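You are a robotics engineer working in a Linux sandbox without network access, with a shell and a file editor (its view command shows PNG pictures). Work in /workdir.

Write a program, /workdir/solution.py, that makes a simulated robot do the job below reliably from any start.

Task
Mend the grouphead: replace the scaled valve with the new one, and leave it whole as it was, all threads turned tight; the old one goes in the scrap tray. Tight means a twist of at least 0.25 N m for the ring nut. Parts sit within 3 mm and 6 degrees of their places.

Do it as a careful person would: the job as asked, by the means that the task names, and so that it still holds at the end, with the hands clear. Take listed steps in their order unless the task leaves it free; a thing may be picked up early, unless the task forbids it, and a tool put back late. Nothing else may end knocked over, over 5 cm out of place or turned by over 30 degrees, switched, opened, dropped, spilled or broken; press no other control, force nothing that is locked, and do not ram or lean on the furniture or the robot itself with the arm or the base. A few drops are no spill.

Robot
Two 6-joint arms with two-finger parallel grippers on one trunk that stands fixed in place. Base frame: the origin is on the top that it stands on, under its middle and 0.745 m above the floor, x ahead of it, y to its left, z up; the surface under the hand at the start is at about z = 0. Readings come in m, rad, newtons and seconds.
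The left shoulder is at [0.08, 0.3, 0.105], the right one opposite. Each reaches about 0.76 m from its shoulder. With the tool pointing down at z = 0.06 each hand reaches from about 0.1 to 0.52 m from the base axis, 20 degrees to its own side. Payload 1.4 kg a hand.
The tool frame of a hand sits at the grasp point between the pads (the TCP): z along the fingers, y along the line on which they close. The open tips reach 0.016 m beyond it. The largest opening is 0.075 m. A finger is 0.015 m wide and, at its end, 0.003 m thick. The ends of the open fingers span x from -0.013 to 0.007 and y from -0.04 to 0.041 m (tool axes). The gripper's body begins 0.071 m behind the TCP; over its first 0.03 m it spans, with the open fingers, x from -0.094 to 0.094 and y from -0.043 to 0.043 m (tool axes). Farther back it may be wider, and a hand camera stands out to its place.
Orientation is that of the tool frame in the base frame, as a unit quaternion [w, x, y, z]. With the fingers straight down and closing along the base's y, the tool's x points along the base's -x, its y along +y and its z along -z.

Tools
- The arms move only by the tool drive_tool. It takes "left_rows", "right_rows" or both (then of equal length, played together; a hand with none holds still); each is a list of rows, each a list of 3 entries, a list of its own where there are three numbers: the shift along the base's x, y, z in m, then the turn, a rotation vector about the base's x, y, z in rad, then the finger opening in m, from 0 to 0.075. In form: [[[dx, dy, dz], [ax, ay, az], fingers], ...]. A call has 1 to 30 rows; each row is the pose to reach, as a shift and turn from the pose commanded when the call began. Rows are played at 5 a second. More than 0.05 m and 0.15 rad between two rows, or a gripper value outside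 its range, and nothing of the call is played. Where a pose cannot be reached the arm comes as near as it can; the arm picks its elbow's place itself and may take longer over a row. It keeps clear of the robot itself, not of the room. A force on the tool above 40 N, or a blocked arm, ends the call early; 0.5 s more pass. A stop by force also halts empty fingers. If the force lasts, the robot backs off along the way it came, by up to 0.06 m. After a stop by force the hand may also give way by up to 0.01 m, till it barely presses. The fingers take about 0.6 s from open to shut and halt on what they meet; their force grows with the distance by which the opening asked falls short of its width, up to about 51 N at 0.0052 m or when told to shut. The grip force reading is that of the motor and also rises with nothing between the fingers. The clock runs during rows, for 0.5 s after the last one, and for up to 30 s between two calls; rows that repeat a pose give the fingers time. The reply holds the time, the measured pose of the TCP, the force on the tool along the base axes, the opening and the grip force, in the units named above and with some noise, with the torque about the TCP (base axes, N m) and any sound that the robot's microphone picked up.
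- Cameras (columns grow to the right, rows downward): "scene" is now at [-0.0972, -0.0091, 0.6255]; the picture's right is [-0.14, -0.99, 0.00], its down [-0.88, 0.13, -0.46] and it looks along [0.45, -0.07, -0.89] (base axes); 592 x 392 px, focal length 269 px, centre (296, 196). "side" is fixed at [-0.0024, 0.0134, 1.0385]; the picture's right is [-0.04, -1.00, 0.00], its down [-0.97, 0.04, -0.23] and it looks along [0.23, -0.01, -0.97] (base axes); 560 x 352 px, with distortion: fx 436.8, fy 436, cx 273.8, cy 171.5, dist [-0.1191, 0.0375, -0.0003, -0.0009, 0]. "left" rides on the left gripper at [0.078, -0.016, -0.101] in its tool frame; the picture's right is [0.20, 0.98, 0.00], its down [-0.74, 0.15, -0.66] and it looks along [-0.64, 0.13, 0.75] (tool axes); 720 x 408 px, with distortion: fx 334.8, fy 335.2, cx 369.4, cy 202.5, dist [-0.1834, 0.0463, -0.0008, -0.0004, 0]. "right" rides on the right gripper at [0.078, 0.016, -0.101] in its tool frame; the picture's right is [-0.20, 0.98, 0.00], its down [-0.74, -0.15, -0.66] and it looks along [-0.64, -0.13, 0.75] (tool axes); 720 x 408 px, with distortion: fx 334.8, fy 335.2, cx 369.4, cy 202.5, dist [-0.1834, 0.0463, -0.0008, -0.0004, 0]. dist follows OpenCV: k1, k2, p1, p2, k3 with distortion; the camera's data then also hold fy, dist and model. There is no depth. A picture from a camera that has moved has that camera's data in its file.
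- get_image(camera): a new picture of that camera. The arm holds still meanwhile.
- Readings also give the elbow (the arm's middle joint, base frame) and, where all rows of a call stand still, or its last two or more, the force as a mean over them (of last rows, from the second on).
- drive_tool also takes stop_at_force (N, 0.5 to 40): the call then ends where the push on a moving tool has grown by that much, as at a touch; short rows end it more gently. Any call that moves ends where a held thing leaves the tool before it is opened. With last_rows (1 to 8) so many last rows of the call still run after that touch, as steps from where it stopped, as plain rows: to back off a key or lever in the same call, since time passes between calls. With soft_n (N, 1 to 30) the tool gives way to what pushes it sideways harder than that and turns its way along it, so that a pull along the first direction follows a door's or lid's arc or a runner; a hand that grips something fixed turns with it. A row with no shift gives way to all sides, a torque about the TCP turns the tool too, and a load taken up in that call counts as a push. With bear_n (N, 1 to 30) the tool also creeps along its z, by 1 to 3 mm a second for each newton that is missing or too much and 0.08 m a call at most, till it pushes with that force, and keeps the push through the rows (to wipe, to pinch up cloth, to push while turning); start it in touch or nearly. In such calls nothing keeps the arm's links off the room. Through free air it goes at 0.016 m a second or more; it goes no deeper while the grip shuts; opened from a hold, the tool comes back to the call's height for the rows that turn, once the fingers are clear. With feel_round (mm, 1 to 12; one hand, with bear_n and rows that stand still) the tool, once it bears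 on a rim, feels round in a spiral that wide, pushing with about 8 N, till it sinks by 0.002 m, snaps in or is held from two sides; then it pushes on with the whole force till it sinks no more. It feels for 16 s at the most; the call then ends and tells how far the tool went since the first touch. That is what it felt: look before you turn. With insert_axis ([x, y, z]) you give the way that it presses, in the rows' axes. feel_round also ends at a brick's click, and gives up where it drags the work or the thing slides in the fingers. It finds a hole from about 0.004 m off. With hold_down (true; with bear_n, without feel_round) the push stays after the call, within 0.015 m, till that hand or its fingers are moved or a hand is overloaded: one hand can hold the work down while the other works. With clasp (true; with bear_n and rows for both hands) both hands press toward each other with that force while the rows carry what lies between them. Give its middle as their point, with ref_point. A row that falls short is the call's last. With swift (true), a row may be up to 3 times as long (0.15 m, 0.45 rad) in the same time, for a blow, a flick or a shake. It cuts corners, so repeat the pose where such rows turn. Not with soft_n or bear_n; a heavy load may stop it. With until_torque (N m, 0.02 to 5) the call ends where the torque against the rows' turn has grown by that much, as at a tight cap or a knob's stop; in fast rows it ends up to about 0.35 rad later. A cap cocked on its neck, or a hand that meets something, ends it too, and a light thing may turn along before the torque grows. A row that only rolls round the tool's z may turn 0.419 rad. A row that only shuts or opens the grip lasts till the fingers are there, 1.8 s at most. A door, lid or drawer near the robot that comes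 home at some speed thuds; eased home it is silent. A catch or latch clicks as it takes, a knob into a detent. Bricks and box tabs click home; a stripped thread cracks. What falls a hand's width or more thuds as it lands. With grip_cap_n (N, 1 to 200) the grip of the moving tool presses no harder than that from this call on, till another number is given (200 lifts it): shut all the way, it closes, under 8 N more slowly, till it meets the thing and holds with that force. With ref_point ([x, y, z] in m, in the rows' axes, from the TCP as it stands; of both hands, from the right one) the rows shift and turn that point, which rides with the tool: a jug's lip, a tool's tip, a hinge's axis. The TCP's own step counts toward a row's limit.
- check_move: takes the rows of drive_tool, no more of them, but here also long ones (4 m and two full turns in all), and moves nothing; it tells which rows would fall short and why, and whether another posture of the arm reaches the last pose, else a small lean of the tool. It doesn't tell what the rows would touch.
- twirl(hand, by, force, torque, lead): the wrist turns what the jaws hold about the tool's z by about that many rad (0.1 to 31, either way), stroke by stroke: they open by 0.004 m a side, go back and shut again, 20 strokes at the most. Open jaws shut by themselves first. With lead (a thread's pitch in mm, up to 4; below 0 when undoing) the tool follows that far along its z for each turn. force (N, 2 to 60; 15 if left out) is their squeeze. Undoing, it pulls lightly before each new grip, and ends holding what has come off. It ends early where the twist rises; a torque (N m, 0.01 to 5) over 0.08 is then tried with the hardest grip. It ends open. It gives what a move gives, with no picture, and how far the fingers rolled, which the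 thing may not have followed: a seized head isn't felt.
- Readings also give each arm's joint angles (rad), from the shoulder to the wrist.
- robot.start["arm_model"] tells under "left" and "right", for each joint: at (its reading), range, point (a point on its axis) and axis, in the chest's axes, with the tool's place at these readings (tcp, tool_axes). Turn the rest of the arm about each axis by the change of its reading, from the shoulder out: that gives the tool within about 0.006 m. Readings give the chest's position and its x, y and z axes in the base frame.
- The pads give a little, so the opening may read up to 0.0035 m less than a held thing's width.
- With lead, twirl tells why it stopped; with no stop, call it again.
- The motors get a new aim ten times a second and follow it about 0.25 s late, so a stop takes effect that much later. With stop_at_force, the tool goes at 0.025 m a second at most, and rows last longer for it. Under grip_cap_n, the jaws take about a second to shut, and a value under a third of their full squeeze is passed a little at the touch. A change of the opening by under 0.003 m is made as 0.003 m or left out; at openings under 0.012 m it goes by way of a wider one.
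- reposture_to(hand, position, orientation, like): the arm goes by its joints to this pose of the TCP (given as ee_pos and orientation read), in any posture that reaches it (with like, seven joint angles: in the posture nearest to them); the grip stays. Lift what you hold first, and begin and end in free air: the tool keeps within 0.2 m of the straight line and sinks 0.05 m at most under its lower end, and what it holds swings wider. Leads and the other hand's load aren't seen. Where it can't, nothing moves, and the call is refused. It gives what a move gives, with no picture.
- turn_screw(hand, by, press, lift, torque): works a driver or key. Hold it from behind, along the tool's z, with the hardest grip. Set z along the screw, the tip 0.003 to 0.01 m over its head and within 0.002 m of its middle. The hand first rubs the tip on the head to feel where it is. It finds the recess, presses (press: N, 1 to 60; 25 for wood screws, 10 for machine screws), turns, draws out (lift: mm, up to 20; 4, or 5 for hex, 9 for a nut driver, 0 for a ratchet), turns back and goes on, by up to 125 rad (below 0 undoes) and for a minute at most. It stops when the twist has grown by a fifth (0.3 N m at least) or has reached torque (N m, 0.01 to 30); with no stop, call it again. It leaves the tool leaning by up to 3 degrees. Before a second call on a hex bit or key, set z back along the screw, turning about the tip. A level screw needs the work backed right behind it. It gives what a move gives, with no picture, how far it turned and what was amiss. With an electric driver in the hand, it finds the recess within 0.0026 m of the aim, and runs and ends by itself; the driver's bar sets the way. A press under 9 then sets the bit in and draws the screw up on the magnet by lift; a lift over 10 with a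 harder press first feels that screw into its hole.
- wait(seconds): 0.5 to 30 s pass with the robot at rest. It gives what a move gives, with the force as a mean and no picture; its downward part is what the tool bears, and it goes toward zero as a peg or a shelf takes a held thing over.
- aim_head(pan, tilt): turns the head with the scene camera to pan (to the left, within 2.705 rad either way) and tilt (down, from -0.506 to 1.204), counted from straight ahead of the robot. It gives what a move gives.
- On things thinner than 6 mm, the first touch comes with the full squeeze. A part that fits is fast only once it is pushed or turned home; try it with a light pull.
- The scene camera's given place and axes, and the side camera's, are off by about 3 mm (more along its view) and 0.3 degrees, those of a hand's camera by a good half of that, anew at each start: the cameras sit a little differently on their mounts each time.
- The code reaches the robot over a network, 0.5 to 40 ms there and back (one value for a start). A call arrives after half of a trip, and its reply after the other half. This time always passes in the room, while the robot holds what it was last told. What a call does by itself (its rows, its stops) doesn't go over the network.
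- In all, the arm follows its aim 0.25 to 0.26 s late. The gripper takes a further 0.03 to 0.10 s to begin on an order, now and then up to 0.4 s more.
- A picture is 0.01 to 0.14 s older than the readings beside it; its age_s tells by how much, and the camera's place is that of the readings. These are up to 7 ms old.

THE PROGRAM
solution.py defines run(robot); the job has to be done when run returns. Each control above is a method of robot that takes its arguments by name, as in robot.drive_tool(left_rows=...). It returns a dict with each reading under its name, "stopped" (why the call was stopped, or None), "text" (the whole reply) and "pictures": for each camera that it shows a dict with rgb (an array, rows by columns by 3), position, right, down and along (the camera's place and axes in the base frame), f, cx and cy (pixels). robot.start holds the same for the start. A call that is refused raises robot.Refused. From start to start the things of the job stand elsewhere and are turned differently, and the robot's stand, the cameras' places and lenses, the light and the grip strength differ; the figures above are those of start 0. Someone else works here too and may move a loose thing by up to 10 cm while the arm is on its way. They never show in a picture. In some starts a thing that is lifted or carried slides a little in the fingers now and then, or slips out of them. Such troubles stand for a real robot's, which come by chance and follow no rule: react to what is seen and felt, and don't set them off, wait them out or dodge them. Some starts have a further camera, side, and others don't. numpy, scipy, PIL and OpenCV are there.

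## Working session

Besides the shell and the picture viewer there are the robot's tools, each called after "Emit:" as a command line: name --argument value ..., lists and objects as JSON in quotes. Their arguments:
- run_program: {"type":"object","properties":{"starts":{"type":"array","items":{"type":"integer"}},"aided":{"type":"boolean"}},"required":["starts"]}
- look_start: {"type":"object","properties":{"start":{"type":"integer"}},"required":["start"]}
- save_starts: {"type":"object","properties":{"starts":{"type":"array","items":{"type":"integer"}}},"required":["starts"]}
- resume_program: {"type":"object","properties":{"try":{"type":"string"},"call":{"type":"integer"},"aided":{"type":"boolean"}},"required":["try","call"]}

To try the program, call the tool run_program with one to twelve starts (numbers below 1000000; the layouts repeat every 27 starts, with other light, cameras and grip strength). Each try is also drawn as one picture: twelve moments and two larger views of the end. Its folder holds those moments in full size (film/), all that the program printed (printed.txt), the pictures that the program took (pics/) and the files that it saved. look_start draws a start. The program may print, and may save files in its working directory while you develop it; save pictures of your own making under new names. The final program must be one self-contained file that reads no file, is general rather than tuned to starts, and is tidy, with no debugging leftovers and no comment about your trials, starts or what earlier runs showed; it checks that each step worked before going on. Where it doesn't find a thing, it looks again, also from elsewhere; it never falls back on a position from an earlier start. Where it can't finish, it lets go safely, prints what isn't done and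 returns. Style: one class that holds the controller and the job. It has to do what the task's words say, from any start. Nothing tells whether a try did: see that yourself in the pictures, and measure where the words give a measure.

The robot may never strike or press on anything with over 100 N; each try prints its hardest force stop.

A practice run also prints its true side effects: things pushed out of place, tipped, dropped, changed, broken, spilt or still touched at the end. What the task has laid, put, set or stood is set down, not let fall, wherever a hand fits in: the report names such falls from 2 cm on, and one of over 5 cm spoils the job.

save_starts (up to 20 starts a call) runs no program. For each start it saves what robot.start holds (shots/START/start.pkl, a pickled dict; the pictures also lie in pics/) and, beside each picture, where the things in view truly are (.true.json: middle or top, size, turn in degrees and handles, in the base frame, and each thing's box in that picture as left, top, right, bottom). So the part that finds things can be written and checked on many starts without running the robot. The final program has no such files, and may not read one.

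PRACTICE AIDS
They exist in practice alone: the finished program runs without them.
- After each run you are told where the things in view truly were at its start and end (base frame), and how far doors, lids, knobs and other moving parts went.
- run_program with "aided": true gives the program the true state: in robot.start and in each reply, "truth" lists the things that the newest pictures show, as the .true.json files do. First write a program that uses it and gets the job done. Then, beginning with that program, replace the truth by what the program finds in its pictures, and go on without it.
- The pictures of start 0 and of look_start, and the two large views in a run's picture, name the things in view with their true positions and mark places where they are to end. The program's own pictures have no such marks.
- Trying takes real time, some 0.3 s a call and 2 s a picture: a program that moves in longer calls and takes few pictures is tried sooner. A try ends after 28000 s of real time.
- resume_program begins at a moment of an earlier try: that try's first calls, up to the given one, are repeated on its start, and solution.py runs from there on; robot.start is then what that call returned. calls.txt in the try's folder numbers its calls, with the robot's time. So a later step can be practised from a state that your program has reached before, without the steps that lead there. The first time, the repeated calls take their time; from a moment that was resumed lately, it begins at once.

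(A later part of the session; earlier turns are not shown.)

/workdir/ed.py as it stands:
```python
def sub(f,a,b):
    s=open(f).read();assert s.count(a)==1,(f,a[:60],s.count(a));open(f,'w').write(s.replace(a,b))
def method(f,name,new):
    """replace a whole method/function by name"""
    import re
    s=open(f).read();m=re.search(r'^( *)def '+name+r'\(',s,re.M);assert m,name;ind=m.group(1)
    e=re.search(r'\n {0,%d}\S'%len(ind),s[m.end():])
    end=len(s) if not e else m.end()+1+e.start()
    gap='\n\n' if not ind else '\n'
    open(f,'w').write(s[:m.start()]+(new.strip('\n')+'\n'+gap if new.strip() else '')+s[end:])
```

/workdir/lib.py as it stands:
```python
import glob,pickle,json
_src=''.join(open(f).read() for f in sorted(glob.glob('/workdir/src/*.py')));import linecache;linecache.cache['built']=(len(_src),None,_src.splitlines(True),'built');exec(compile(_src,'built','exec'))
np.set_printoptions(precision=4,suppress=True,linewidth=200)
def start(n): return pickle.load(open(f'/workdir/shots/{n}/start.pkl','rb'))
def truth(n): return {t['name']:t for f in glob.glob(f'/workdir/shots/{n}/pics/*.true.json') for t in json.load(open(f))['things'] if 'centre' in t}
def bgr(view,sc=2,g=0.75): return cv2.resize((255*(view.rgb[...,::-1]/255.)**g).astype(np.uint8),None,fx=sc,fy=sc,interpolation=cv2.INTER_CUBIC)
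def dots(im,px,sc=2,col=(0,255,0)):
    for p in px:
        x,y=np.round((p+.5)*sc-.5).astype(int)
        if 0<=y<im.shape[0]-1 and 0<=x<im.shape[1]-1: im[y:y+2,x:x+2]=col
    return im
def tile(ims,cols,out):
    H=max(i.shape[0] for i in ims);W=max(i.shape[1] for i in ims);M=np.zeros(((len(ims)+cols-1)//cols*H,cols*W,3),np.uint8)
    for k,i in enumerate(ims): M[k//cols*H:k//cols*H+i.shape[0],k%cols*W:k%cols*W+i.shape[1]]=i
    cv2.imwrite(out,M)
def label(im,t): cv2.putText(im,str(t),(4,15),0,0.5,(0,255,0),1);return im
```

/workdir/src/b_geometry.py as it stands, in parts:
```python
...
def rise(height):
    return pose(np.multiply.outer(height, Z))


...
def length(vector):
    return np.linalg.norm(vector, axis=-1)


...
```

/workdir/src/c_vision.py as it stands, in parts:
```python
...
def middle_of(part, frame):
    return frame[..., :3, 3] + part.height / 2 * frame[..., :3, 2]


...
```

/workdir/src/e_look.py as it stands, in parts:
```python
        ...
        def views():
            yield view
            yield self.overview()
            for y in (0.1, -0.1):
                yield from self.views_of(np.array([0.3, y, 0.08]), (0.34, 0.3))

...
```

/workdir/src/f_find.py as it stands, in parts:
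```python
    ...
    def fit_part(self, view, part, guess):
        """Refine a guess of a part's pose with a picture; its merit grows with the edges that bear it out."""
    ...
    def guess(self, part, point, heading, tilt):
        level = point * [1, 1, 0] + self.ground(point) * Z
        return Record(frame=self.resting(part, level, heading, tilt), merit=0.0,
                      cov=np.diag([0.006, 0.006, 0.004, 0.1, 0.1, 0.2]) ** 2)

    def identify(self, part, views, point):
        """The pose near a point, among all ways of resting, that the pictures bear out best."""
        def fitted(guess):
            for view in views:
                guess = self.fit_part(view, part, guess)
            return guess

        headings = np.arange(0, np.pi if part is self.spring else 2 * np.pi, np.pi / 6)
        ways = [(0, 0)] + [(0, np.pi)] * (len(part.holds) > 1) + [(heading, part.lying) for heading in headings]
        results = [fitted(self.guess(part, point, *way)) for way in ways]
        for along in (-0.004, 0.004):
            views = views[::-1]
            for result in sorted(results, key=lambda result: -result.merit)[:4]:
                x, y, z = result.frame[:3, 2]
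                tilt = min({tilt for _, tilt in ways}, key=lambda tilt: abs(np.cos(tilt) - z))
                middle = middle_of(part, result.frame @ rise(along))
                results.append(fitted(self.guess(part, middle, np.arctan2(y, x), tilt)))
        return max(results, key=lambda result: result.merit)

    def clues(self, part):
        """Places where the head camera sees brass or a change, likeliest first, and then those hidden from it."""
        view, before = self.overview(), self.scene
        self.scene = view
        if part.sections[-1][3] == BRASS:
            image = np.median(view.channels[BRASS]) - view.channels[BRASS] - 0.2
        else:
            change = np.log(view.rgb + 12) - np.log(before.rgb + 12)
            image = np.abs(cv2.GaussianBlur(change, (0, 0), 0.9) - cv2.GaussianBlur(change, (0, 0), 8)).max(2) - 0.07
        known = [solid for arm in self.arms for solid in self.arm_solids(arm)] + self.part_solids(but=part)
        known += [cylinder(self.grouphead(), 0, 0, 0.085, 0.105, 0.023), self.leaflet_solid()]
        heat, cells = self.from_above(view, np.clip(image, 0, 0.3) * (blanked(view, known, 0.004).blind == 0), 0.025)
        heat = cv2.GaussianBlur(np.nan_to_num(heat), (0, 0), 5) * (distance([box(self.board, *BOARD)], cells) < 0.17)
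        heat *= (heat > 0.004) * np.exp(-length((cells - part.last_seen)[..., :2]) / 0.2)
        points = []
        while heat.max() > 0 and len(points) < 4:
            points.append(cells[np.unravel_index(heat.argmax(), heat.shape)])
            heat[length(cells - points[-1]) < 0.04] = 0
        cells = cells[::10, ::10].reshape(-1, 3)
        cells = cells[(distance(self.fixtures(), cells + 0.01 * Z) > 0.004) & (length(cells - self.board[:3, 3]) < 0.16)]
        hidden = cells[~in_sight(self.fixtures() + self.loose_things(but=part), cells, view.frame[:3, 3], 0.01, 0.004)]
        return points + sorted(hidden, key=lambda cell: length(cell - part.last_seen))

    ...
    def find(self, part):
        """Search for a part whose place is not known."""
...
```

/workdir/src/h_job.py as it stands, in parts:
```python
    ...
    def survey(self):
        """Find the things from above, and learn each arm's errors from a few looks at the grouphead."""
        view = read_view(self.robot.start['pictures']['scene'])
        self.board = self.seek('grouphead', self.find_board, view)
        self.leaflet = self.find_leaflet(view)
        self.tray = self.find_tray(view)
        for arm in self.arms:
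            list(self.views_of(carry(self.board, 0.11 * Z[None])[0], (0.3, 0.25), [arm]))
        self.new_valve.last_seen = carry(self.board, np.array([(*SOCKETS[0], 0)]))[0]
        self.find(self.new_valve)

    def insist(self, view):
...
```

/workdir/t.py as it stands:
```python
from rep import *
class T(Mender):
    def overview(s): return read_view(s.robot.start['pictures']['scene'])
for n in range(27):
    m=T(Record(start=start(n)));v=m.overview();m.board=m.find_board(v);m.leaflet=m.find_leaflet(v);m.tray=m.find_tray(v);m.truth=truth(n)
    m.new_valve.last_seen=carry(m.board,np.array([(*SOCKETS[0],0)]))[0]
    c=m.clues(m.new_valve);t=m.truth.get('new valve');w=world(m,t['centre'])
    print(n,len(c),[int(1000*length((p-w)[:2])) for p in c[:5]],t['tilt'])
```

```bash
cd /workdir; python - <<'E'
import ed
F='src/f_find.py'
ed.method(F,'identify','''
    def identify(self, part, views, point):
        """The pose near a point, among all ways of resting, that the pictures bear out best."""
        def best(count, guesses, views):
            for view in views:
                guesses = [self.fit_part(view, part, guess) for guess in guesses]
            return sorted(guesses, key=lambda guess: -guess.merit)[:count]

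        def anew(result, along):
            x, y, z = result.frame[:3, 2]
            tilt = min({tilt for _, tilt in ways}, key=lambda tilt: abs(np.cos(tilt) - z))
            return self.guess(part, middle_of(part, result.frame @ rise(along)), np.arctan2(y, x), tilt)

        headings = np.arange(0, np.pi if part is self.spring else 2 * np.pi, np.pi / 6)
        ways = [(0, 0)] + [(0, np.pi)] * (len(part.holds) > 1) + [(heading, part.lying) for heading in headings]
        points = point + 0.017 * np.vstack([0 * X, ROUND[::6, :3, 0]])
        results = best(10, [self.guess(part, spot, *way) for spot in points for way in ways], views[:1])
        results = best(3, [anew(result, 0.0) for result in results], views)
        results += best(1, [anew(result, along) for result in results for along in (-0.005, 0.0, 0.005)], views[::-1])
        return max(results, key=lambda result: result.merit)
''')
ed.sub(F,'''        heat *= (heat > 0.004) * np.exp(-length((cells - part.last_seen)[..., :2]) / 0.2)
        points = []
        while heat.max() > 0 and len(points) < 4:
            points.append(cells[np.unravel_index(heat.argmax(), heat.shape)])
            heat[length(cells - points[-1]) < 0.04] = 0
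        cells = cells[::10, ::10].reshape(-1, 3)
''','''        peaks = (heat > 0.004) & (heat == cv2.dilate(heat, np.ones((21, 21))))
        promise = heat[peaks] * np.exp(-length((cells[peaks] - part.last_seen)[:, :2]) / 0.2)
        points = list(cells[peaks][np.argsort(-promise)[:4]])
        cells = cells[::15, ::15].reshape(-1, 3)
''')
ed.sub('src/h_job.py',"        self.find(self.new_valve)\n","        self.scene = self.overview()\n        self.find(self.new_valve)\n")
E
python t.py | tr '\n' ';'
```

```text
0 14 [6, 78, 182, 166, 196] 0;1 13 [2, 125, 103, 197, 197] 0;2 13 [10, 163, 139, 136, 196] 115;3 13 [31, 96, 62, 62, 148] 0;4 12 [6, 115, 168, 195, 181] 0;5 12 [13, 164, 127, 116, 154] 99;6 13 [6, 144, 72, 94, 94] 0;7 13 [5, 140, 149, 144, 163] 0;8 13 [7, 48, 104, 82, 71] 0;9 15 [3, 71, 101, 131, 103] 0;10 14 [5, 40, 96, 70, 123] 0;11 12 [3, 278, 168, 180, 191] 0;12 13 [10, 195, 185, 206, 188] 0;13 12 [3, 82, 41, 42, 70] 0;14 11 [5, 111, 101, 138, 152] 0;15 12 [7, 168, 165, 171, 194] 0;16 14 [4, 178, 195, 177, 222] 0;17 17 [7, 125, 107, 148, 187] 0;18 10 [6, 99, 194, 158, 154] 0;19 12 [8, 106, 140, 121, 151] 0;20 18 [6, 94, 287, 222, 86] 0;21 12 [5, 204, 175, 286, 287] 99;22 14 [5, 203, 207, 207, 216] 0;23 8 [7, 90, 167, 182, 168] 0;24 9 [12, 127, 136, 157, 164] 99;25 13 [19, 195, 175, 172, 205] 115;26 15 [18, 229, 347, 134, 233] 99;
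```

Emit:
run_program --starts '[1,0]' --aided true

```text
start 1: the program ran to its end; ended at 659 s after 349 calls; force stops 0; side effects: none; picture: runs/019_start1/film.png
truly, at the start (base frame, m): new valve middle [0.4, -0.05, 0.043], turned -139.0 degrees; valve cover middle [0.35, 0.175, 0.108], turned -90.0 degrees; ring nut middle [0.35, 0.175, 0.096], turned -90.0 degrees; scrap tray top [0.28, 0.01, 0.016], turned 90.0 degrees; spare grouphead middle [0.328, 0.175, 0.055], turned -90.0 degrees; white parts board middle [0.335, 0.175, 0.014], turned -90.0 degrees; grouphead leaflet middle [0.623, 0.316, 0.133], turned -90.0 degrees; scrap tray middle [0.28, 0.01, 0.023], turned -90.0 degrees
truly, at the end (base frame, m): valve cover middle [0.349, 0.175, 0.108], turned -88.0 degrees; ring nut middle [0.35, 0.175, 0.096], turned 88.0 degrees; scaled valve middle [0.288, -0.003, 0.025], turned 146.0 degrees; scrap tray top [0.28, 0.01, 0.016], turned 90.0 degrees; spare grouphead middle [0.328, 0.175, 0.055], turned -90.0 degrees; white parts board middle [0.335, 0.175, 0.014], turned -90.0 degrees; scrap tray middle [0.28, 0.01, 0.023], turned -90.0 degrees; grouphead leaflet middle [0.623, 0.316, 0.133], turned -90.0 degrees
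 lower 275 ring nut n=9 miss [ 1.  -0.2  0.2] F [4.1, -1.4, 4.0]
== step 277 screw_down
  look 279 left ok=True found [73. 73.] [1. 1.] jump [ 0.7  0.7 -0.1] [ 0.1 -0.1  0.1] head [ 0.3  0.3 -1.2]
  look 282 left ok=True found [36. 33.] [0.8 1. ] jump [-0.4 -0.8  0.9] [ 0.  -0.1 -0.3] head [ 0.1  0.1 -0.2]
  settle 284 n=2 miss [ 0.3  0.4 -0.9]
  stroke 287 -3.70 whole True loos 5.23 dz -1.3 F [1.7, -1.8, 2.1] T [-0.19, -0.17, 0.04]
  look 291 left ok=True found [37. 32.] [0.86 0.97] jump [-0.5 -1.   1. ] [-0.1 -0.1 -0.1] head [-0.1 -0.5  1.7]
  settle 292 n=1 miss [ 0.2  0.1 -0.6]
  stroke 295 -3.70 whole True loos 4.05 dz -1.6 F [2.0, -0.7, 0.4] T [-0.11, 0.03, 0.09]
  look 299 left ok=True found [31. 33.] [0.79 1.  ] jump [-0.3 -0.5  0.8] [ 0.  -0.1 -0.1] head [-0.1 -0.5  2.5]
  settle 299 n=0 miss [-0.1  0.3  1.1]
  stroke 302 -3.70 whole True loos 2.88 dz -1.8 F [0.2, -0.8, 1.8] T [0.06, 0.16, 0.07]
  look 306 left ok=True found [32. 32.] [0.8  0.97] jump [-0.3 -0.9  0.7] [ 0.  -0.1 -0.2] head [-0.  -0.4  2.6]
  settle 307 n=1 miss [-0.1 -0.7  0. ]
  stroke 310 -3.70 whole True loos 1.70 dz -1.1 F [3.6, -1.8, 3.1] T [0.31, 0.42, 0.08]
  look 314 left ok=True found [30. 33.] [0.83 1.  ] jump [-0.3 -0.5  0.6] [ 0.  -0.1 -0.1] head [-0.1 -0.4  2.5]
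  settle 314 n=0 miss [-0.5  0.1  1.1]
  stroke 317 -3.70 whole True loos 0.52 dz -1.4 F [-0.8, 0.7, 0.0] T [0.18, 0.2, 0.09]
  look 321 left ok=True found [28. 33.] [0.8  0.97] jump [-0.1 -0.6  0.7] [ 0.  -0.1 -0.1] head [ 0.  -0.1 -0.3]
  settle 323 n=2 miss [ 0.3 -0.1  0.7]
   !! 325 drive_tool ['stopped in row 8 (left hand): the torque grew by the amount asked; the commanded pose is now the measured one']
  stroke 325 -3.70 whole False loos 0.34 dz -0.4 F [2.5, 0.1, 1.1] T [0.05, 0.05, -0.1]
  look 329 left ok=True found [64. 68.] [1.   0.94] jump [ 1.2  0.3 -0.4] [-0.2 -0.1  0.2] head [ 0.3  0.  -0.4]
  settle 332 n=3 miss [-0.2 -0.3  0.2]
 tighten True loos 0.3 [-0.06, 0.0, -0.01, 0.07, 0.26, 0.32, 0.43, 0.41, 0.34, 0.35, 0.45, 0.53, 0.61, 0.6, 0.58, 0.04]
== step 347 withdraw
The grouphead is mended.
















































































































































































































































































































































































































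calls 349

start 0: the program ran to its end; ended at 311 s after 118 calls; force stops 0; side effects: none; picture: runs/019_start0/film.png
truly, at the start (base frame, m): new valve middle [0.301, -0.079, 0.043], turned -7.0 degrees; valve cover middle [0.3, 0.125, 0.108], turned -90.0 degrees; ring nut middle [0.3, 0.125, 0.096], turned -90.0 degrees; scrap tray top [0.23, -0.04, 0.016], turned 90.0 degrees; grouphead leaflet middle [0.532, 0.165, 0.133], turned -90.0 degrees; spare grouphead middle [0.278, 0.125, 0.055], turned -90.0 degrees; white parts board middle [0.285, 0.125, 0.014], turned -90.0 degrees; scrap tray middle [0.23, -0.04, 0.023], turned -90.0 degrees
truly, at the end (base frame, m): new valve middle [0.301, -0.079, 0.043], turned -7.0 degrees; valve cover middle [0.299, 0.124, 0.108], turned -95.0 degrees; ring nut middle [0.247, 0.324, 0.022], turned 130.0 degrees; scrap tray top [0.23, -0.04, 0.016], turned 90.0 degrees; scrap tray middle [0.23, -0.04, 0.023], turned -90.0 degrees; spare grouphead middle [0.277, 0.125, 0.055], turned -90.0 degrees; white parts board middle [0.285, 0.125, 0.014], turned -90.0 degrees; grouphead leaflet middle [0.532, 0.165, 0.133], turned -90.0 degrees
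ve cover none 0.8s
Mishap: no arm can move the valve cover
 plan valve cover none 0.7s
 plan valve cover: left cost 0.18 lean 0 pitch 0 gape 0.061 inhand [-0.  0. 35.] 0.3s
 plan valve cover none 0.7s
 plan valve cover: left cost 2.14 lean 52 pitch 48 gape 0.061 inhand [22.7  0.  24. ] 2.2s
 plan valve cover none 0.5s
Mishap: no arm can move the valve cover
 plan valve cover none 0.5s
 plan valve cover: left cost 0.18 lean 0 pitch 0 gape 0.061 inhand [-0.  0. 35.] 0.3s
 plan valve cover none 0.6s
 plan valve cover: left cost 2.14 lean 52 pitch 48 gape 0.061 inhand [22.7  0.  24. ] 2.0s
 plan valve cover none 0.5s
Mishap: no arm can move the valve cover
 plan valve cover none 0.5s
 plan valve cover: left cost 0.18 lean 0 pitch 0 gape 0.061 inhand [-0.  0. 35.] 0.2s
 plan valve cover none 0.5s
 plan valve cover: left cost 2.14 lean 52 pitch 48 gape 0.061 inhand [22.7  0.  24. ] 1.9s
 plan valve cover none 0.5s
Mishap: no arm can move the valve cover
 plan valve cover none 0.6s
 plan valve cover: left cost 0.18 lean 0 pitch 0 gape 0.061 inhand [-0.  0. 35.] 0.2s
 plan valve cover none 0.5s
 plan valve cover: left cost 2.14 lean 52 pitch 48 gape 0.061 inhand [22.7  0.  24. ] 1.9s
 plan valve cover none 0.5s
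Mishap: no arm can move the valve cover
 plan valve cover none 0.5s
 plan valve cover: left cost 0.18 lean 0 pitch 0 gape 0.061 inhand [-0.  0. 35.] 0.2s
 plan valve cover none 0.5s
 plan valve cover: left cost 2.14 lean 52 pitch 48 gape 0.061 inhand [22.7  0.  24. ] 2.0s
 plan valve cover none 0.5s
Mishap: no arm can move the valve cover
 plan valve cover none 0.7s
 plan valve cover: left cost 0.18 lean 0 pitch 0 gape 0.061 inhand [-0.  0. 35.] 0.3s
 plan valve cover none 0.6s
 plan valve cover: left cost 2.14 lean 52 pitch 48 gape 0.061 inhand [22.7  0.  24. ] 2.1s
 plan valve cover none 0.7s
Mishap: no arm can move the valve cover
== step 117 withdraw
Not done: take off the valve cover; take off the valve spring; lay the scaled valve in the scrap tray; fit the new valve; fit the valve spring; fit the valve cover; fit the ring nut; tighten the ring nut
















































































































































































































































































































































































































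calls 118
```

```bash
cd /workdir; python - <<'E'
import ed
ed.method('harness.py','guard','''
def guard(tap,f):
    import contextlib
    with open('dbg.txt','w',buffering=1) as out,contextlib.redirect_stdout(out):
        try: f()
        except Exception: print('CRASH',traceback.format_exc())
    pickle.dump(tap.log,open('log.pkl','wb'))
    L=[l[:110] for l in open('dbg.txt').read().split('\\n') if l.startswith(('Mishap','CRASH','Not done','The group')) or 'leant' in l]
    print('\\n'.join(L[:7]+L[7:][-1:]))
''')
E
cat > show.sh <<'E'
#!/bin/bash
f=$(ls -d /workdir/runs/$1_start$2)/dbg.txt; [ -f $f ] || f=${f%dbg.txt}printed.txt
grep -v '^  [a-z]' $f | grep -v '^$' | cut -c1-${3:-175}
E
chmod +x show.sh; ./show.sh 019 0 | head -24; grep look runs/019_start0/printed.txt | tail -5;  ./show.sh 019 1 | grep -v 'step\|plan'
```

```text
== step 0 survey
 near 19 new valve [312. -78.  25.] views 2 merit 1.35 [305.3 -76.7  43.8] err [-0.9 -0.4  0.8] tilt 0/0 32s
== step 19 unscrew
== step 76 take_off ring nut
 plan ring nut: left cost 0.51 lean 5 pitch 5 gape 0.075 inhand [ 1.8 -0.  19.9] 0.5s
 held 91 ring nut seen 0.94 foot [-0.1  0.1  0.9] before err [-1.5  0.2  0.1] tilt 1/1 after err [-1.6  0.3  1. ] tilt 1/1
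 lower 94 ring nut n=2 miss [-0.3  0.2  0.9] F [1.5, -1.0, 10.0]
== step 96 take_off valve cover
 plan valve cover: left cost 0.44 lean 10 pitch 10 gape 0.061 inhand [ 6.3  0.  34.4] 0.3s
Mishap: the fingers missed the valve cover
 on_stack 109 valve cover views 2 merit 1.30 [ 0.  -1.2  1.8] err [1.  0.7 1.8] tilt 0/0
 near 115 valve cover [292. 340.  25.] views 2 merit 0.76 [250.7 326.9  25.1] err [-53.4 200.3 -82.9] tilt 88/0 37s
 near 117 valve cover [308. 128.  25.] views 1 merit 1.08 [331.5 127.6  45.3] err [ 27.3   0.9 -62.7] tilt 6/0 48s
 plan valve cover none 0.7s
 plan valve cover: left cost 0.18 lean 0 pitch 0 gape 0.061 inhand [-0.  0. 35.] 0.3s
 plan valve cover none 0.7s
 plan valve cover: left cost 2.14 lean 52 pitch 48 gape 0.061 inhand [22.7  0.  24. ] 2.3s
 plan valve cover none 0.6s
Mishap: no arm can move the valve cover
 plan valve cover none 0.7s
 plan valve cover: left cost 0.18 lean 0 pitch 0 gape 0.061 inhand [-0.  0. 35.] 0.2s
 plan valve cover none 0.6s
 plan valve cover: left cost 2.14 lean 52 pitch 48 gape 0.061 inhand [22.7  0.  24. ] 2.2s
 plan valve cover none 0.6s
  look 107 left ok=True found [76. 84.] [0.99 0.77] jump [-0.2 -0.4  0. ] [ 0.   0.1 -0.2] head [-0.2  0.2 -3.3]
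  look 109 left ok=True found [80. 60.] [1.  0.7] jump [-0.2 -0.9  0.4] [ 0.2 -0.1 -0.1] head [ 0.1  0.8 -3.5]
  look 113 left ok=True found [40. 37.] [0.98 0.92] jump [ 2.8 -1.   0.5] [-0.3 -0.4 -0.1] head [-0.1  0.6 -2.8]
  look 115 left ok=True found [46. 39.] [1. 1.] jump [ 0.9 -1.3  0.8] [-0.  -0.4  0. ] head [-0.5 -0.1 -0.2]
  look 117 left ok=True found [37. 80.] [0.79 0.78] jump [0.4 1.5 0.6] [-0.  -0.2  0.3] head [-0.1 -0.5 -1. ]
 near 19 new valve [396. -42.  25.] views 2 merit 1.32 [393.7 -43.   43.1] err [ 0.3 -0.7  0.1] tilt 1/0 32s
 held 85 ring nut seen 0.95 foot [-0.   0.1  0.6] before err [0.2 0.3 0.8] tilt 1/1 after err [0.  0.3 1.4] tilt 1/1
 lower 88 ring nut n=2 miss [-0.2 -0.1  0.6] F [3.0, 0.1, 7.4]
 held 100 valve cover seen 0.84 foot [0.3 0.2 1.9] before err [ 1.  -0.1 -0.1] tilt 0/1 after err [ 1.1 -0.   1.8] tilt 1/1
 lower 103 valve cover n=2 miss [ 0.3 -0.3  1.2] F [1.5, 0.3, 6.7]
 held 115 valve spring seen 0.78 foot [0.5 0.1 1.4] before err [ 0.4  0.  -0.4] tilt 0/0 after err [0.6 0.1 1.1] tilt 1/0
 lower 118 valve spring n=2 miss [-1.1  0.4  0.5] F [1.6, -0.5, 7.4]
 held 132 scaled valve seen 0.62 foot [-0.5 -1.   0.3] before err [0.3 1.5 1.9] tilt 60/60 after err [-0.2  0.5  2.3] tilt 59/60
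 lower 135 scaled valve n=2 miss [3.2 3.  2.3] F [1.2, -1.7, 4.4]
 confirm 139 scaled valve 21/112 moved [ 3.9  1.7 -0.2] before err [-4.2 15.4  9.6] tilt 60/99 after 
Mishap: the scaled valve is no longer where it was
 near 147 scaled valve [290.  10.  25.] views 2 merit 1.45 [281.3   4.5  25.2] err [-0.2 -0.2  0.2] tilt 98/99 37s
 near 151 scaled valve [281.3   4.5  25.2] views 2 merit 1.39 [281.9   4.6  26. ] err [ 0.5 -0.2  1. ] tilt 98/99 55s
 confirm 154 new valve 84/100 moved [0.2 0.3 0.2] before err [ 0.3 -0.7  0.1] tilt 1/0 after err [ 0.5 -0.3  0.3] tilt 0/0
 held 164 new valve seen 0.54 foot [ 0.1 -0.1  2.4] before err [ 0.7 -0.3 -3. ] tilt 0/1 after err [ 0.8 -0.3 -0.6] tilt 1/1
 lower 176 new valve n=8 miss [ 0.8 -0.2 -0. ] F [2.9, -0.8, 2.6]
 confirm 181 valve spring 51/60 moved [ 0.1 -0.   0.3] before err [0.9 0.4 0. ] tilt 0/0 after err [0.9 0.4 0.3] tilt 2/0
 held 189 valve spring seen 0.29 foot [-0.   0.3  1.2] before err [0.6 0.2 0.9] tilt 0/1 after err [0.6 0.4 2.1] tilt 0/1
 lower 200 valve spring n=9 miss [-0.3  0.2  0.6] F [3.7, -1.9, 5.8]
 confirm 205 valve cover 119/155 moved [0.7 0.5 0.3] before err [ 0.3 -0.3  0. ] tilt 0/0 after err [1.  0.2 0.3] tilt 1/0
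 held 212 valve cover seen 0.68 foot [-0.7  0.6  0.8] before err [ 1.4 -0.9 -0.1] tilt 0/0 after err [ 0.8 -0.5  0.7] tilt 1/0
 lower 222 valve cover n=5 miss [ 0.  -0.2 20.3] F [-2.7, 0.4, 5.5]
 lower 225 valve cover n=1 miss [-0.4  0.4 20.5] F [-2.9, 0.3, 1.9]
 lower 229 valve cover n=2 miss [ 0.3  0.6 12.4] F [-1.4, 0.4, 3.2]
 lower 232 valve cover n=1 miss [ 0.1 -0.1 12.5] F [-3.9, 1.8, 0.9]
Mishap: the valve cover does not go down
 held 236 valve cover seen 0.78 foot [ 0.2 -0.1  0.4] before err [0.6 0.1 0.6] tilt 0/0 after err [0.5 0.1 0.9] tilt 0/0
 lower 247 valve cover n=9 miss [0.7 0.1 0.5] F [-0.4, -0.9, 7.0]
 confirm 252 ring nut 123/137 moved [ 1.  -0.2  0.3] before err [-0.2  0.9 -0.5] tilt 0/0 after err [ 0.8  0.7 -0.2] tilt 0/0
 held 260 ring nut seen 0.83 foot [-0.4  0.1  0.2] before err [1.7 0.2 0.2] tilt 0/0 after err [1.4 0.3 0.4] tilt 0/0
 lower 275 ring nut n=9 miss [ 1.  -0.2  0.2] F [4.1, -1.4, 4.0]
   !! 325 drive_tool ['stopped in row 8 (left hand): the torque grew by the amount asked; the commanded pose is now the measured one']
 tighten True loos 0.3 [-0.06, 0.0, -0.01, 0.07, 0.26, 0.32, 0.43, 0.41, 0.34, 0.35, 0.45, 0.53, 0.61, 0.6, 0.58, 0.04]
The grouphead is mended.
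calls 349
```

```bash
cd /workdir; ls; wc -l src/*; cat src/a_head.py src/b_geometry.py
```

```text
__pycache__
build.py
crop.py
dev.py
dev2.py
dry.py
ed.py
grid.py
harness.py
kin.py
lib.py
mont.py
old
pics
rep.py
runs
shots
show.sh
solution.py
src
start0
t.py
tmp
trk.py
vis.py
   77 src/a_head.py
  143 src/b_geometry.py
  253 src/c_vision.py
  317 src/d_core.py
  213 src/e_look.py
  130 src/f_find.py
  200 src/g_handle.py
  202 src/h_job.py
 1535 total
"""Replace the scaled valve of a grouphead with the new one.

The ring nut, the cover and the spring come off and are stood on the board, the old valve is laid
in the scrap tray, the new one goes in, and the rest goes back in reverse order. The hand cameras
track the edges of the board and the grouphead, which tells where the soft arms truly are.
Lengths are in metres and angles in radians.
"""
from itertools import product
from types import SimpleNamespace as Record

import cv2
import numpy as np
from scipy.spatial.transform import Rotation

X, Y, Z = np.eye(3)
HANDS = ('left', 'right')
JOINTS = [0, 1, 3, 4, 5, 6]
DARK, LIGHT, ANY, BRASS, RED, STRIPED = range(6)  # how a thing stands out from what lies behind it

# The shapes of the things. Board and grouphead have their origin under the valve's axis.
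BOARD_TOP = 0.012
BOARD = (-0.140, -0.250, 0.0), (0.110, 0.250, BOARD_TOP)
SOCKETS, SOCKET_TOP = ((0.0452, -0.1352), (0.0452, -0.1953)), 0.0275
PEG = (0.050, 0.120)
PLATE = (-0.1101, -0.060, BOARD_TOP), (0.065, 0.060, 0.0267)
UPRIGHT = (0.0503, -0.045, 0.020), (0.0625, 0.045, 0.0832)
MOUTH_TOP = 0.097
MOUTH = [(0.085, MOUTH_TOP, 0.018, BRASS)]
TRAY, TRAY_FLOOR = ((-0.045, -0.055, 0.0), (0.045, 0.055, 0.022)), 0.004
LEAFLET_LEAN = 0.48  # the leaflet has its origin in the middle of its front foot
LEAFLET = (0.0, -0.210, 0.0), (0.004, 0.210, 0.297)
LEAFLET_PANEL = (0.0, -0.194, 0.024), (0.0, -0.057, 0.118)
PITCH, THREAD = 0.002, 0.0064  # the nut's rise for each turn, and until it is free
TIGHT = 0.55  # the twist in N m as it is read, which includes the wrist's friction
BENCH = -0.47, 0.62  # the arms stay between these values of y

# The parts: sections (bottom, top, radius, look) along the axis, rings (height, radius) on the end
# faces, the height of the foot when fitted, the tilt when lying, the fingers' squeeze in newtons,
# and the height and width at which they take it from above and, if they can, from below.
NUT = dict(name='ring nut', sections=[(0.0, 0.019, 0.0236, BRASS)], rings=[(0.0, 0.0185), (0.019, 0.0138)],
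           seat=0.087, lying=np.pi / 2, squeeze=40, holds=[(0.020, 0.047), (-0.001, 0.047)])
COVER = dict(name='valve cover', rings=[(0.0, 0.009), (0.046, 0.0097)],
             sections=[(0.0, 0.012, 0.0123, BRASS), (0.012, 0.015, 0.0175, ANY), (0.015, 0.043, 0.0127, ANY),
                       (0.043, 0.046, 0.0097, ANY)],
             seat=0.085, lying=1.73, squeeze=30, holds=[(0.035, 0.0254), (-0.004, 0.0246)])
SPRING = dict(name='valve spring', sections=[(0.001, 0.037, 0.0075, STRIPED)], rings=[],
              seat=0.079, lying=np.pi / 2, squeeze=15, holds=[(0.037, 0.0164)])
NEW_VALVE = dict(name='new valve', rings=[],
                 sections=[(0.0, 0.012, 0.003, BRASS), (0.012, 0.014, 0.0105, DARK), (0.014, 0.019, 0.011, BRASS),
                           (0.019, 0.062, 0.004, BRASS)],
                 seat=0.060, lying=1.73, squeeze=30, holds=[(0.056, 0.008)])
OLD_VALVE = dict(NEW_VALVE, name='scaled valve',
                 sections=[(*shape, ANY if look == BRASS else look) for *shape, look in NEW_VALVE['sections']])

# The hand in the tool frame; a finger's y counts from its inner face.
OPEN, RELEASE = 0.075, 0.018
DOWNWARD = np.diag([-1.0, 1.0, -1.0, 1.0])
FINGER_EDGES = [((0.0072, 0.0070, -0.0136), (0.0072, 0.0023, 0.0124), Y),
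                ((0.0059, 0.0, 0.0144), (-0.0044, 0.0, 0.0144), Z),
                ((-0.0044, 0.0, 0.0144), (-0.0171, 0.0, 0.0001), -X),
                ((-0.0171, 0.0, 0.0001), (-0.0266, 0.0, -0.0139), -X)]
FINGER_HULL = np.array([(0.007, 0, 0.0145), (0.0075, 0.0025, 0.013), (-0.0045, 0, 0.0145), (-0.017, 0, 0),
                        (0.0075, 0.007, -0.014), (-0.027, 0, -0.014), (0.0075, 0.026, -0.050), (0.0075, 0.026, -0.072),
                        (0.0075, 0, -0.072), (-0.045, 0.003, -0.045), (-0.045, 0.003, -0.072)])
FINGER_BALLS = np.array([(0.005, 0.001, 0.013, 0.002), (-0.003, 0.001, 0.013, 0.002), (0.004, 0.002, 0.003, 0.004),
                         (-0.011, 0.002, 0.003, 0.004), (0.002, 0.003, -0.012, 0.006), (-0.020, 0.003, -0.012, 0.007),
                         (-0.002, 0.008, -0.030, 0.012), (-0.030, 0.006, -0.032, 0.012), (-0.004, 0.014, -0.055, 0.018),
                         (-0.045, 0.012, -0.056, 0.018)])
HAND_BALLS = np.array([(x, y, -0.085, 0.024) for x in (-0.075, -0.040, -0.005) for y in (-0.045, 0, 0.045)]
                      + [(0.085, 0, -0.110, 0.036), (0.040, 0, -0.130, 0.022),
                         (-0.044, 0, -0.125, 0.045), (-0.044, 0, -0.166, 0.045)])

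# The belief: for each arm the steady joint errors, the shift of its foot, the joint errors that
# depend on the posture and the error of its camera's mount; then how the grouphead has shifted.
STEADY, FOOT, PASSING, MOUNT = slice(0, 6), slice(6, 9), slice(9, 15), slice(15, 21)
ARM_SPREAD = np.r_[[0.03] * 6, 0.007, 0.007, 0.003, [0.004] * 6, 0.0012, 0.0012, 0.0022, [0.002] * 3]
HEAD = slice(42, 45)

# ---------------------------------------------------------------- geometry
# Poses are 4 x 4 matrices; these functions also take stacks of them.

def spin(vector):
    vector = np.asarray(vector, float)
    return Rotation.from_rotvec(vector.reshape(-1, 3)).as_matrix().reshape(vector.shape + (3,))


def pose(position=(0, 0, 0), rotation=np.eye(3)):
    position, rotation = np.asarray(position, float), np.asarray(rotation, float)
    result = np.zeros(np.broadcast_shapes(position.shape[:-1], rotation.shape[:-2]) + (4, 4))
    result[..., :3, :3], result[..., :3, 3], result[..., 3, 3] = rotation, position, 1
    return result


def turn(axis, angle):
    return pose(rotation=spin(np.multiply.outer(angle, axis)))


def rise(height):
    return pose(np.multiply.outer(height, Z))


def flat(place):
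    """The pose for (x, y, yaw) on the table."""
    place = np.asarray(place, float)
    return pose(place * [1, 1, 0], spin(place * Z))


def inverse(frame):
    return np.linalg.inv(frame)


def carry(frame, points):
    return points @ np.swapaxes(frame[..., :3, :3], -1, -2) + frame[..., None, :3, 3]


def length(vector):
    return np.linalg.norm(vector, axis=-1)


def unit(vector):
    return vector / (length(vector)[..., None] + 1e-12)


def turn_between(first, second):
    return Rotation.from_matrix(second[..., :3, :3] @ np.swapaxes(first[..., :3, :3], -1, -2)).as_rotvec()


def aligned(direction, onto):
    """The shortest rotation that takes one direction onto another."""
    axis = np.cross(direction, onto)
    angle = np.arctan2(length(axis), direction @ onto)
    return spin((unit(axis) if length(axis) > 1e-9 else X) * angle)


def blend(first, second, shares):
    """Poses on the straight way from one pose to another."""
    shares = np.asarray(shares, float)[:, None]
    return pose(first[:3, 3] + shares * (second[:3, 3] - first[:3, 3]),
                spin(shares * turn_between(first, second)) @ first[:3, :3])


def box(frame, low, high):
    low, high = np.array(low), np.array(high)
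    return inverse(frame @ pose((low + high) / 2)), (high - low) / 2


def cylinder(frame, x, y, bottom, top, radius):
    return inverse(frame @ pose([x, y, (bottom + top) / 2])), np.array([radius, (top - bottom) / 2])


def distance(solids, points):
    """Signed distance of each point from the nearest of the boxes and cylinders."""
    shape, points = points.shape[:-1], points.reshape(-1, 3).T.astype(np.float32)
    nearest = np.full(points.shape[1], 1.0, np.float32)
    for into, half in solids:
        into = into.astype(np.float32)
        local = np.abs(into[:3, :3] @ points + into[:3, 3:])
        if len(half) == 2:
            local = np.stack([np.hypot(local[0], local[1]), local[2]])
        local -= half[:, None].astype(np.float32)
        nearest = np.minimum(nearest, np.sqrt((np.maximum(local, 0) ** 2).sum(0)) + np.minimum(local.max(0), 0))
    return nearest.reshape(shape)


def in_sight(solids, points, eye, skip=0.004, slack=0.0):
    """Which points the eye sees past the solids."""
    steps = skip + 0.2 * np.linspace(0, 1, 40) ** 2
    way = eye - points
    along = np.minimum(steps, length(way)[:, None])[..., None] * unit(way)[:, None]
    return distance(solids, points[:, None] + along).min(1) > slack


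ROUND = turn(Z, np.arange(36) * np.pi / 18)


# -------------------------------------------------------------- kinematics

def read_chain(start, hand):
    """Link offsets, joint axes and limits of an arm with all its joints at zero."""
    model = start['arm_model'][hand]
    at, points, axes, limits = (np.array(model[key], float)[JOINTS] for key in ('at', 'point', 'axis', 'range'))
    frame = pose(start['chest position'], np.transpose(start['chest axes']))
    for i, (point, axis) in enumerate(zip(points.copy(), axes.copy())):
        points[i], axes[i] = carry(frame, point[None])[0], np.round(frame[:3, :3] @ axis)
        frame = frame @ pose(point) @ turn(unit(axis), -at[i]) @ pose(-point)
    tool = frame @ pose(model['tcp'], np.transpose(model['tool_axes']))
    points[4:, 0], points[:, 1] = points[5, 0], points[0, 1]
    return Record(offsets=np.diff(points, axis=0, prepend=0), axes=axes, limits=limits,
                  tool=pose(tool[:3, 3] - points[5], np.round(tool[:3, :3])))


def link_frames(chain, joints):
    """The frames after each of the six joints, then that of the tool."""
    frames = [np.eye(4)]
    for i in range(6):
        frames.append(frames[-1] @ pose(chain.offsets[i], spin(joints[..., i, None] * chain.axes[i])))
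    return frames[1:] + [frames[-1] @ chain.tool]


def solve_joints(chain, tool):
    """Closed-form inverse kinematics; a pose beyond the arm's length gives joints outside their limits."""
    wrist = tool @ inverse(chain.tool)
    reach = wrist[..., :3, 3] - chain.offsets[0]
    heading = np.arctan2(reach[..., 1], reach[..., 0])
    rest = spin(-heading[..., None] * Z) @ wrist[..., :3, :3]
    side = chain.axes[4, 0]
    pitch = np.arctan2(side * rest[..., 0, 1], side * rest[..., 2, 1]) % (2 * np.pi)
    shoulder, upper, fore, neck = (offset[2] + 1j * offset[0] for offset in chain.offsets[1:5])
    span = reach[..., 2] + 1j * length(reach[..., :2]) - shoulder - neck * np.exp(1j * pitch)
    cosine = (abs(span) ** 2 - abs(upper) ** 2 - abs(fore) ** 2) / (2 * abs(upper * fore))
    elbow = np.where(cosine < 0.98, np.arccos(np.clip(cosine, -1, 1)) - np.angle(fore / upper), -1)
    lift = np.angle(span / (upper + fore * np.exp(1j * elbow)))
    return np.stack([heading * chain.axes[0, 2], lift, elbow, pitch - lift - elbow,
                     np.arccos(np.clip(rest[..., 1, 1], -1, 1)),
                     np.arctan2(side * rest[..., 1, 0], -side * rest[..., 1, 2])], -1)


def joint_room(chain, joints):
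    return np.minimum(joints - chain.limits[:, 0], chain.limits[:, 1] - joints).min(-1)
```

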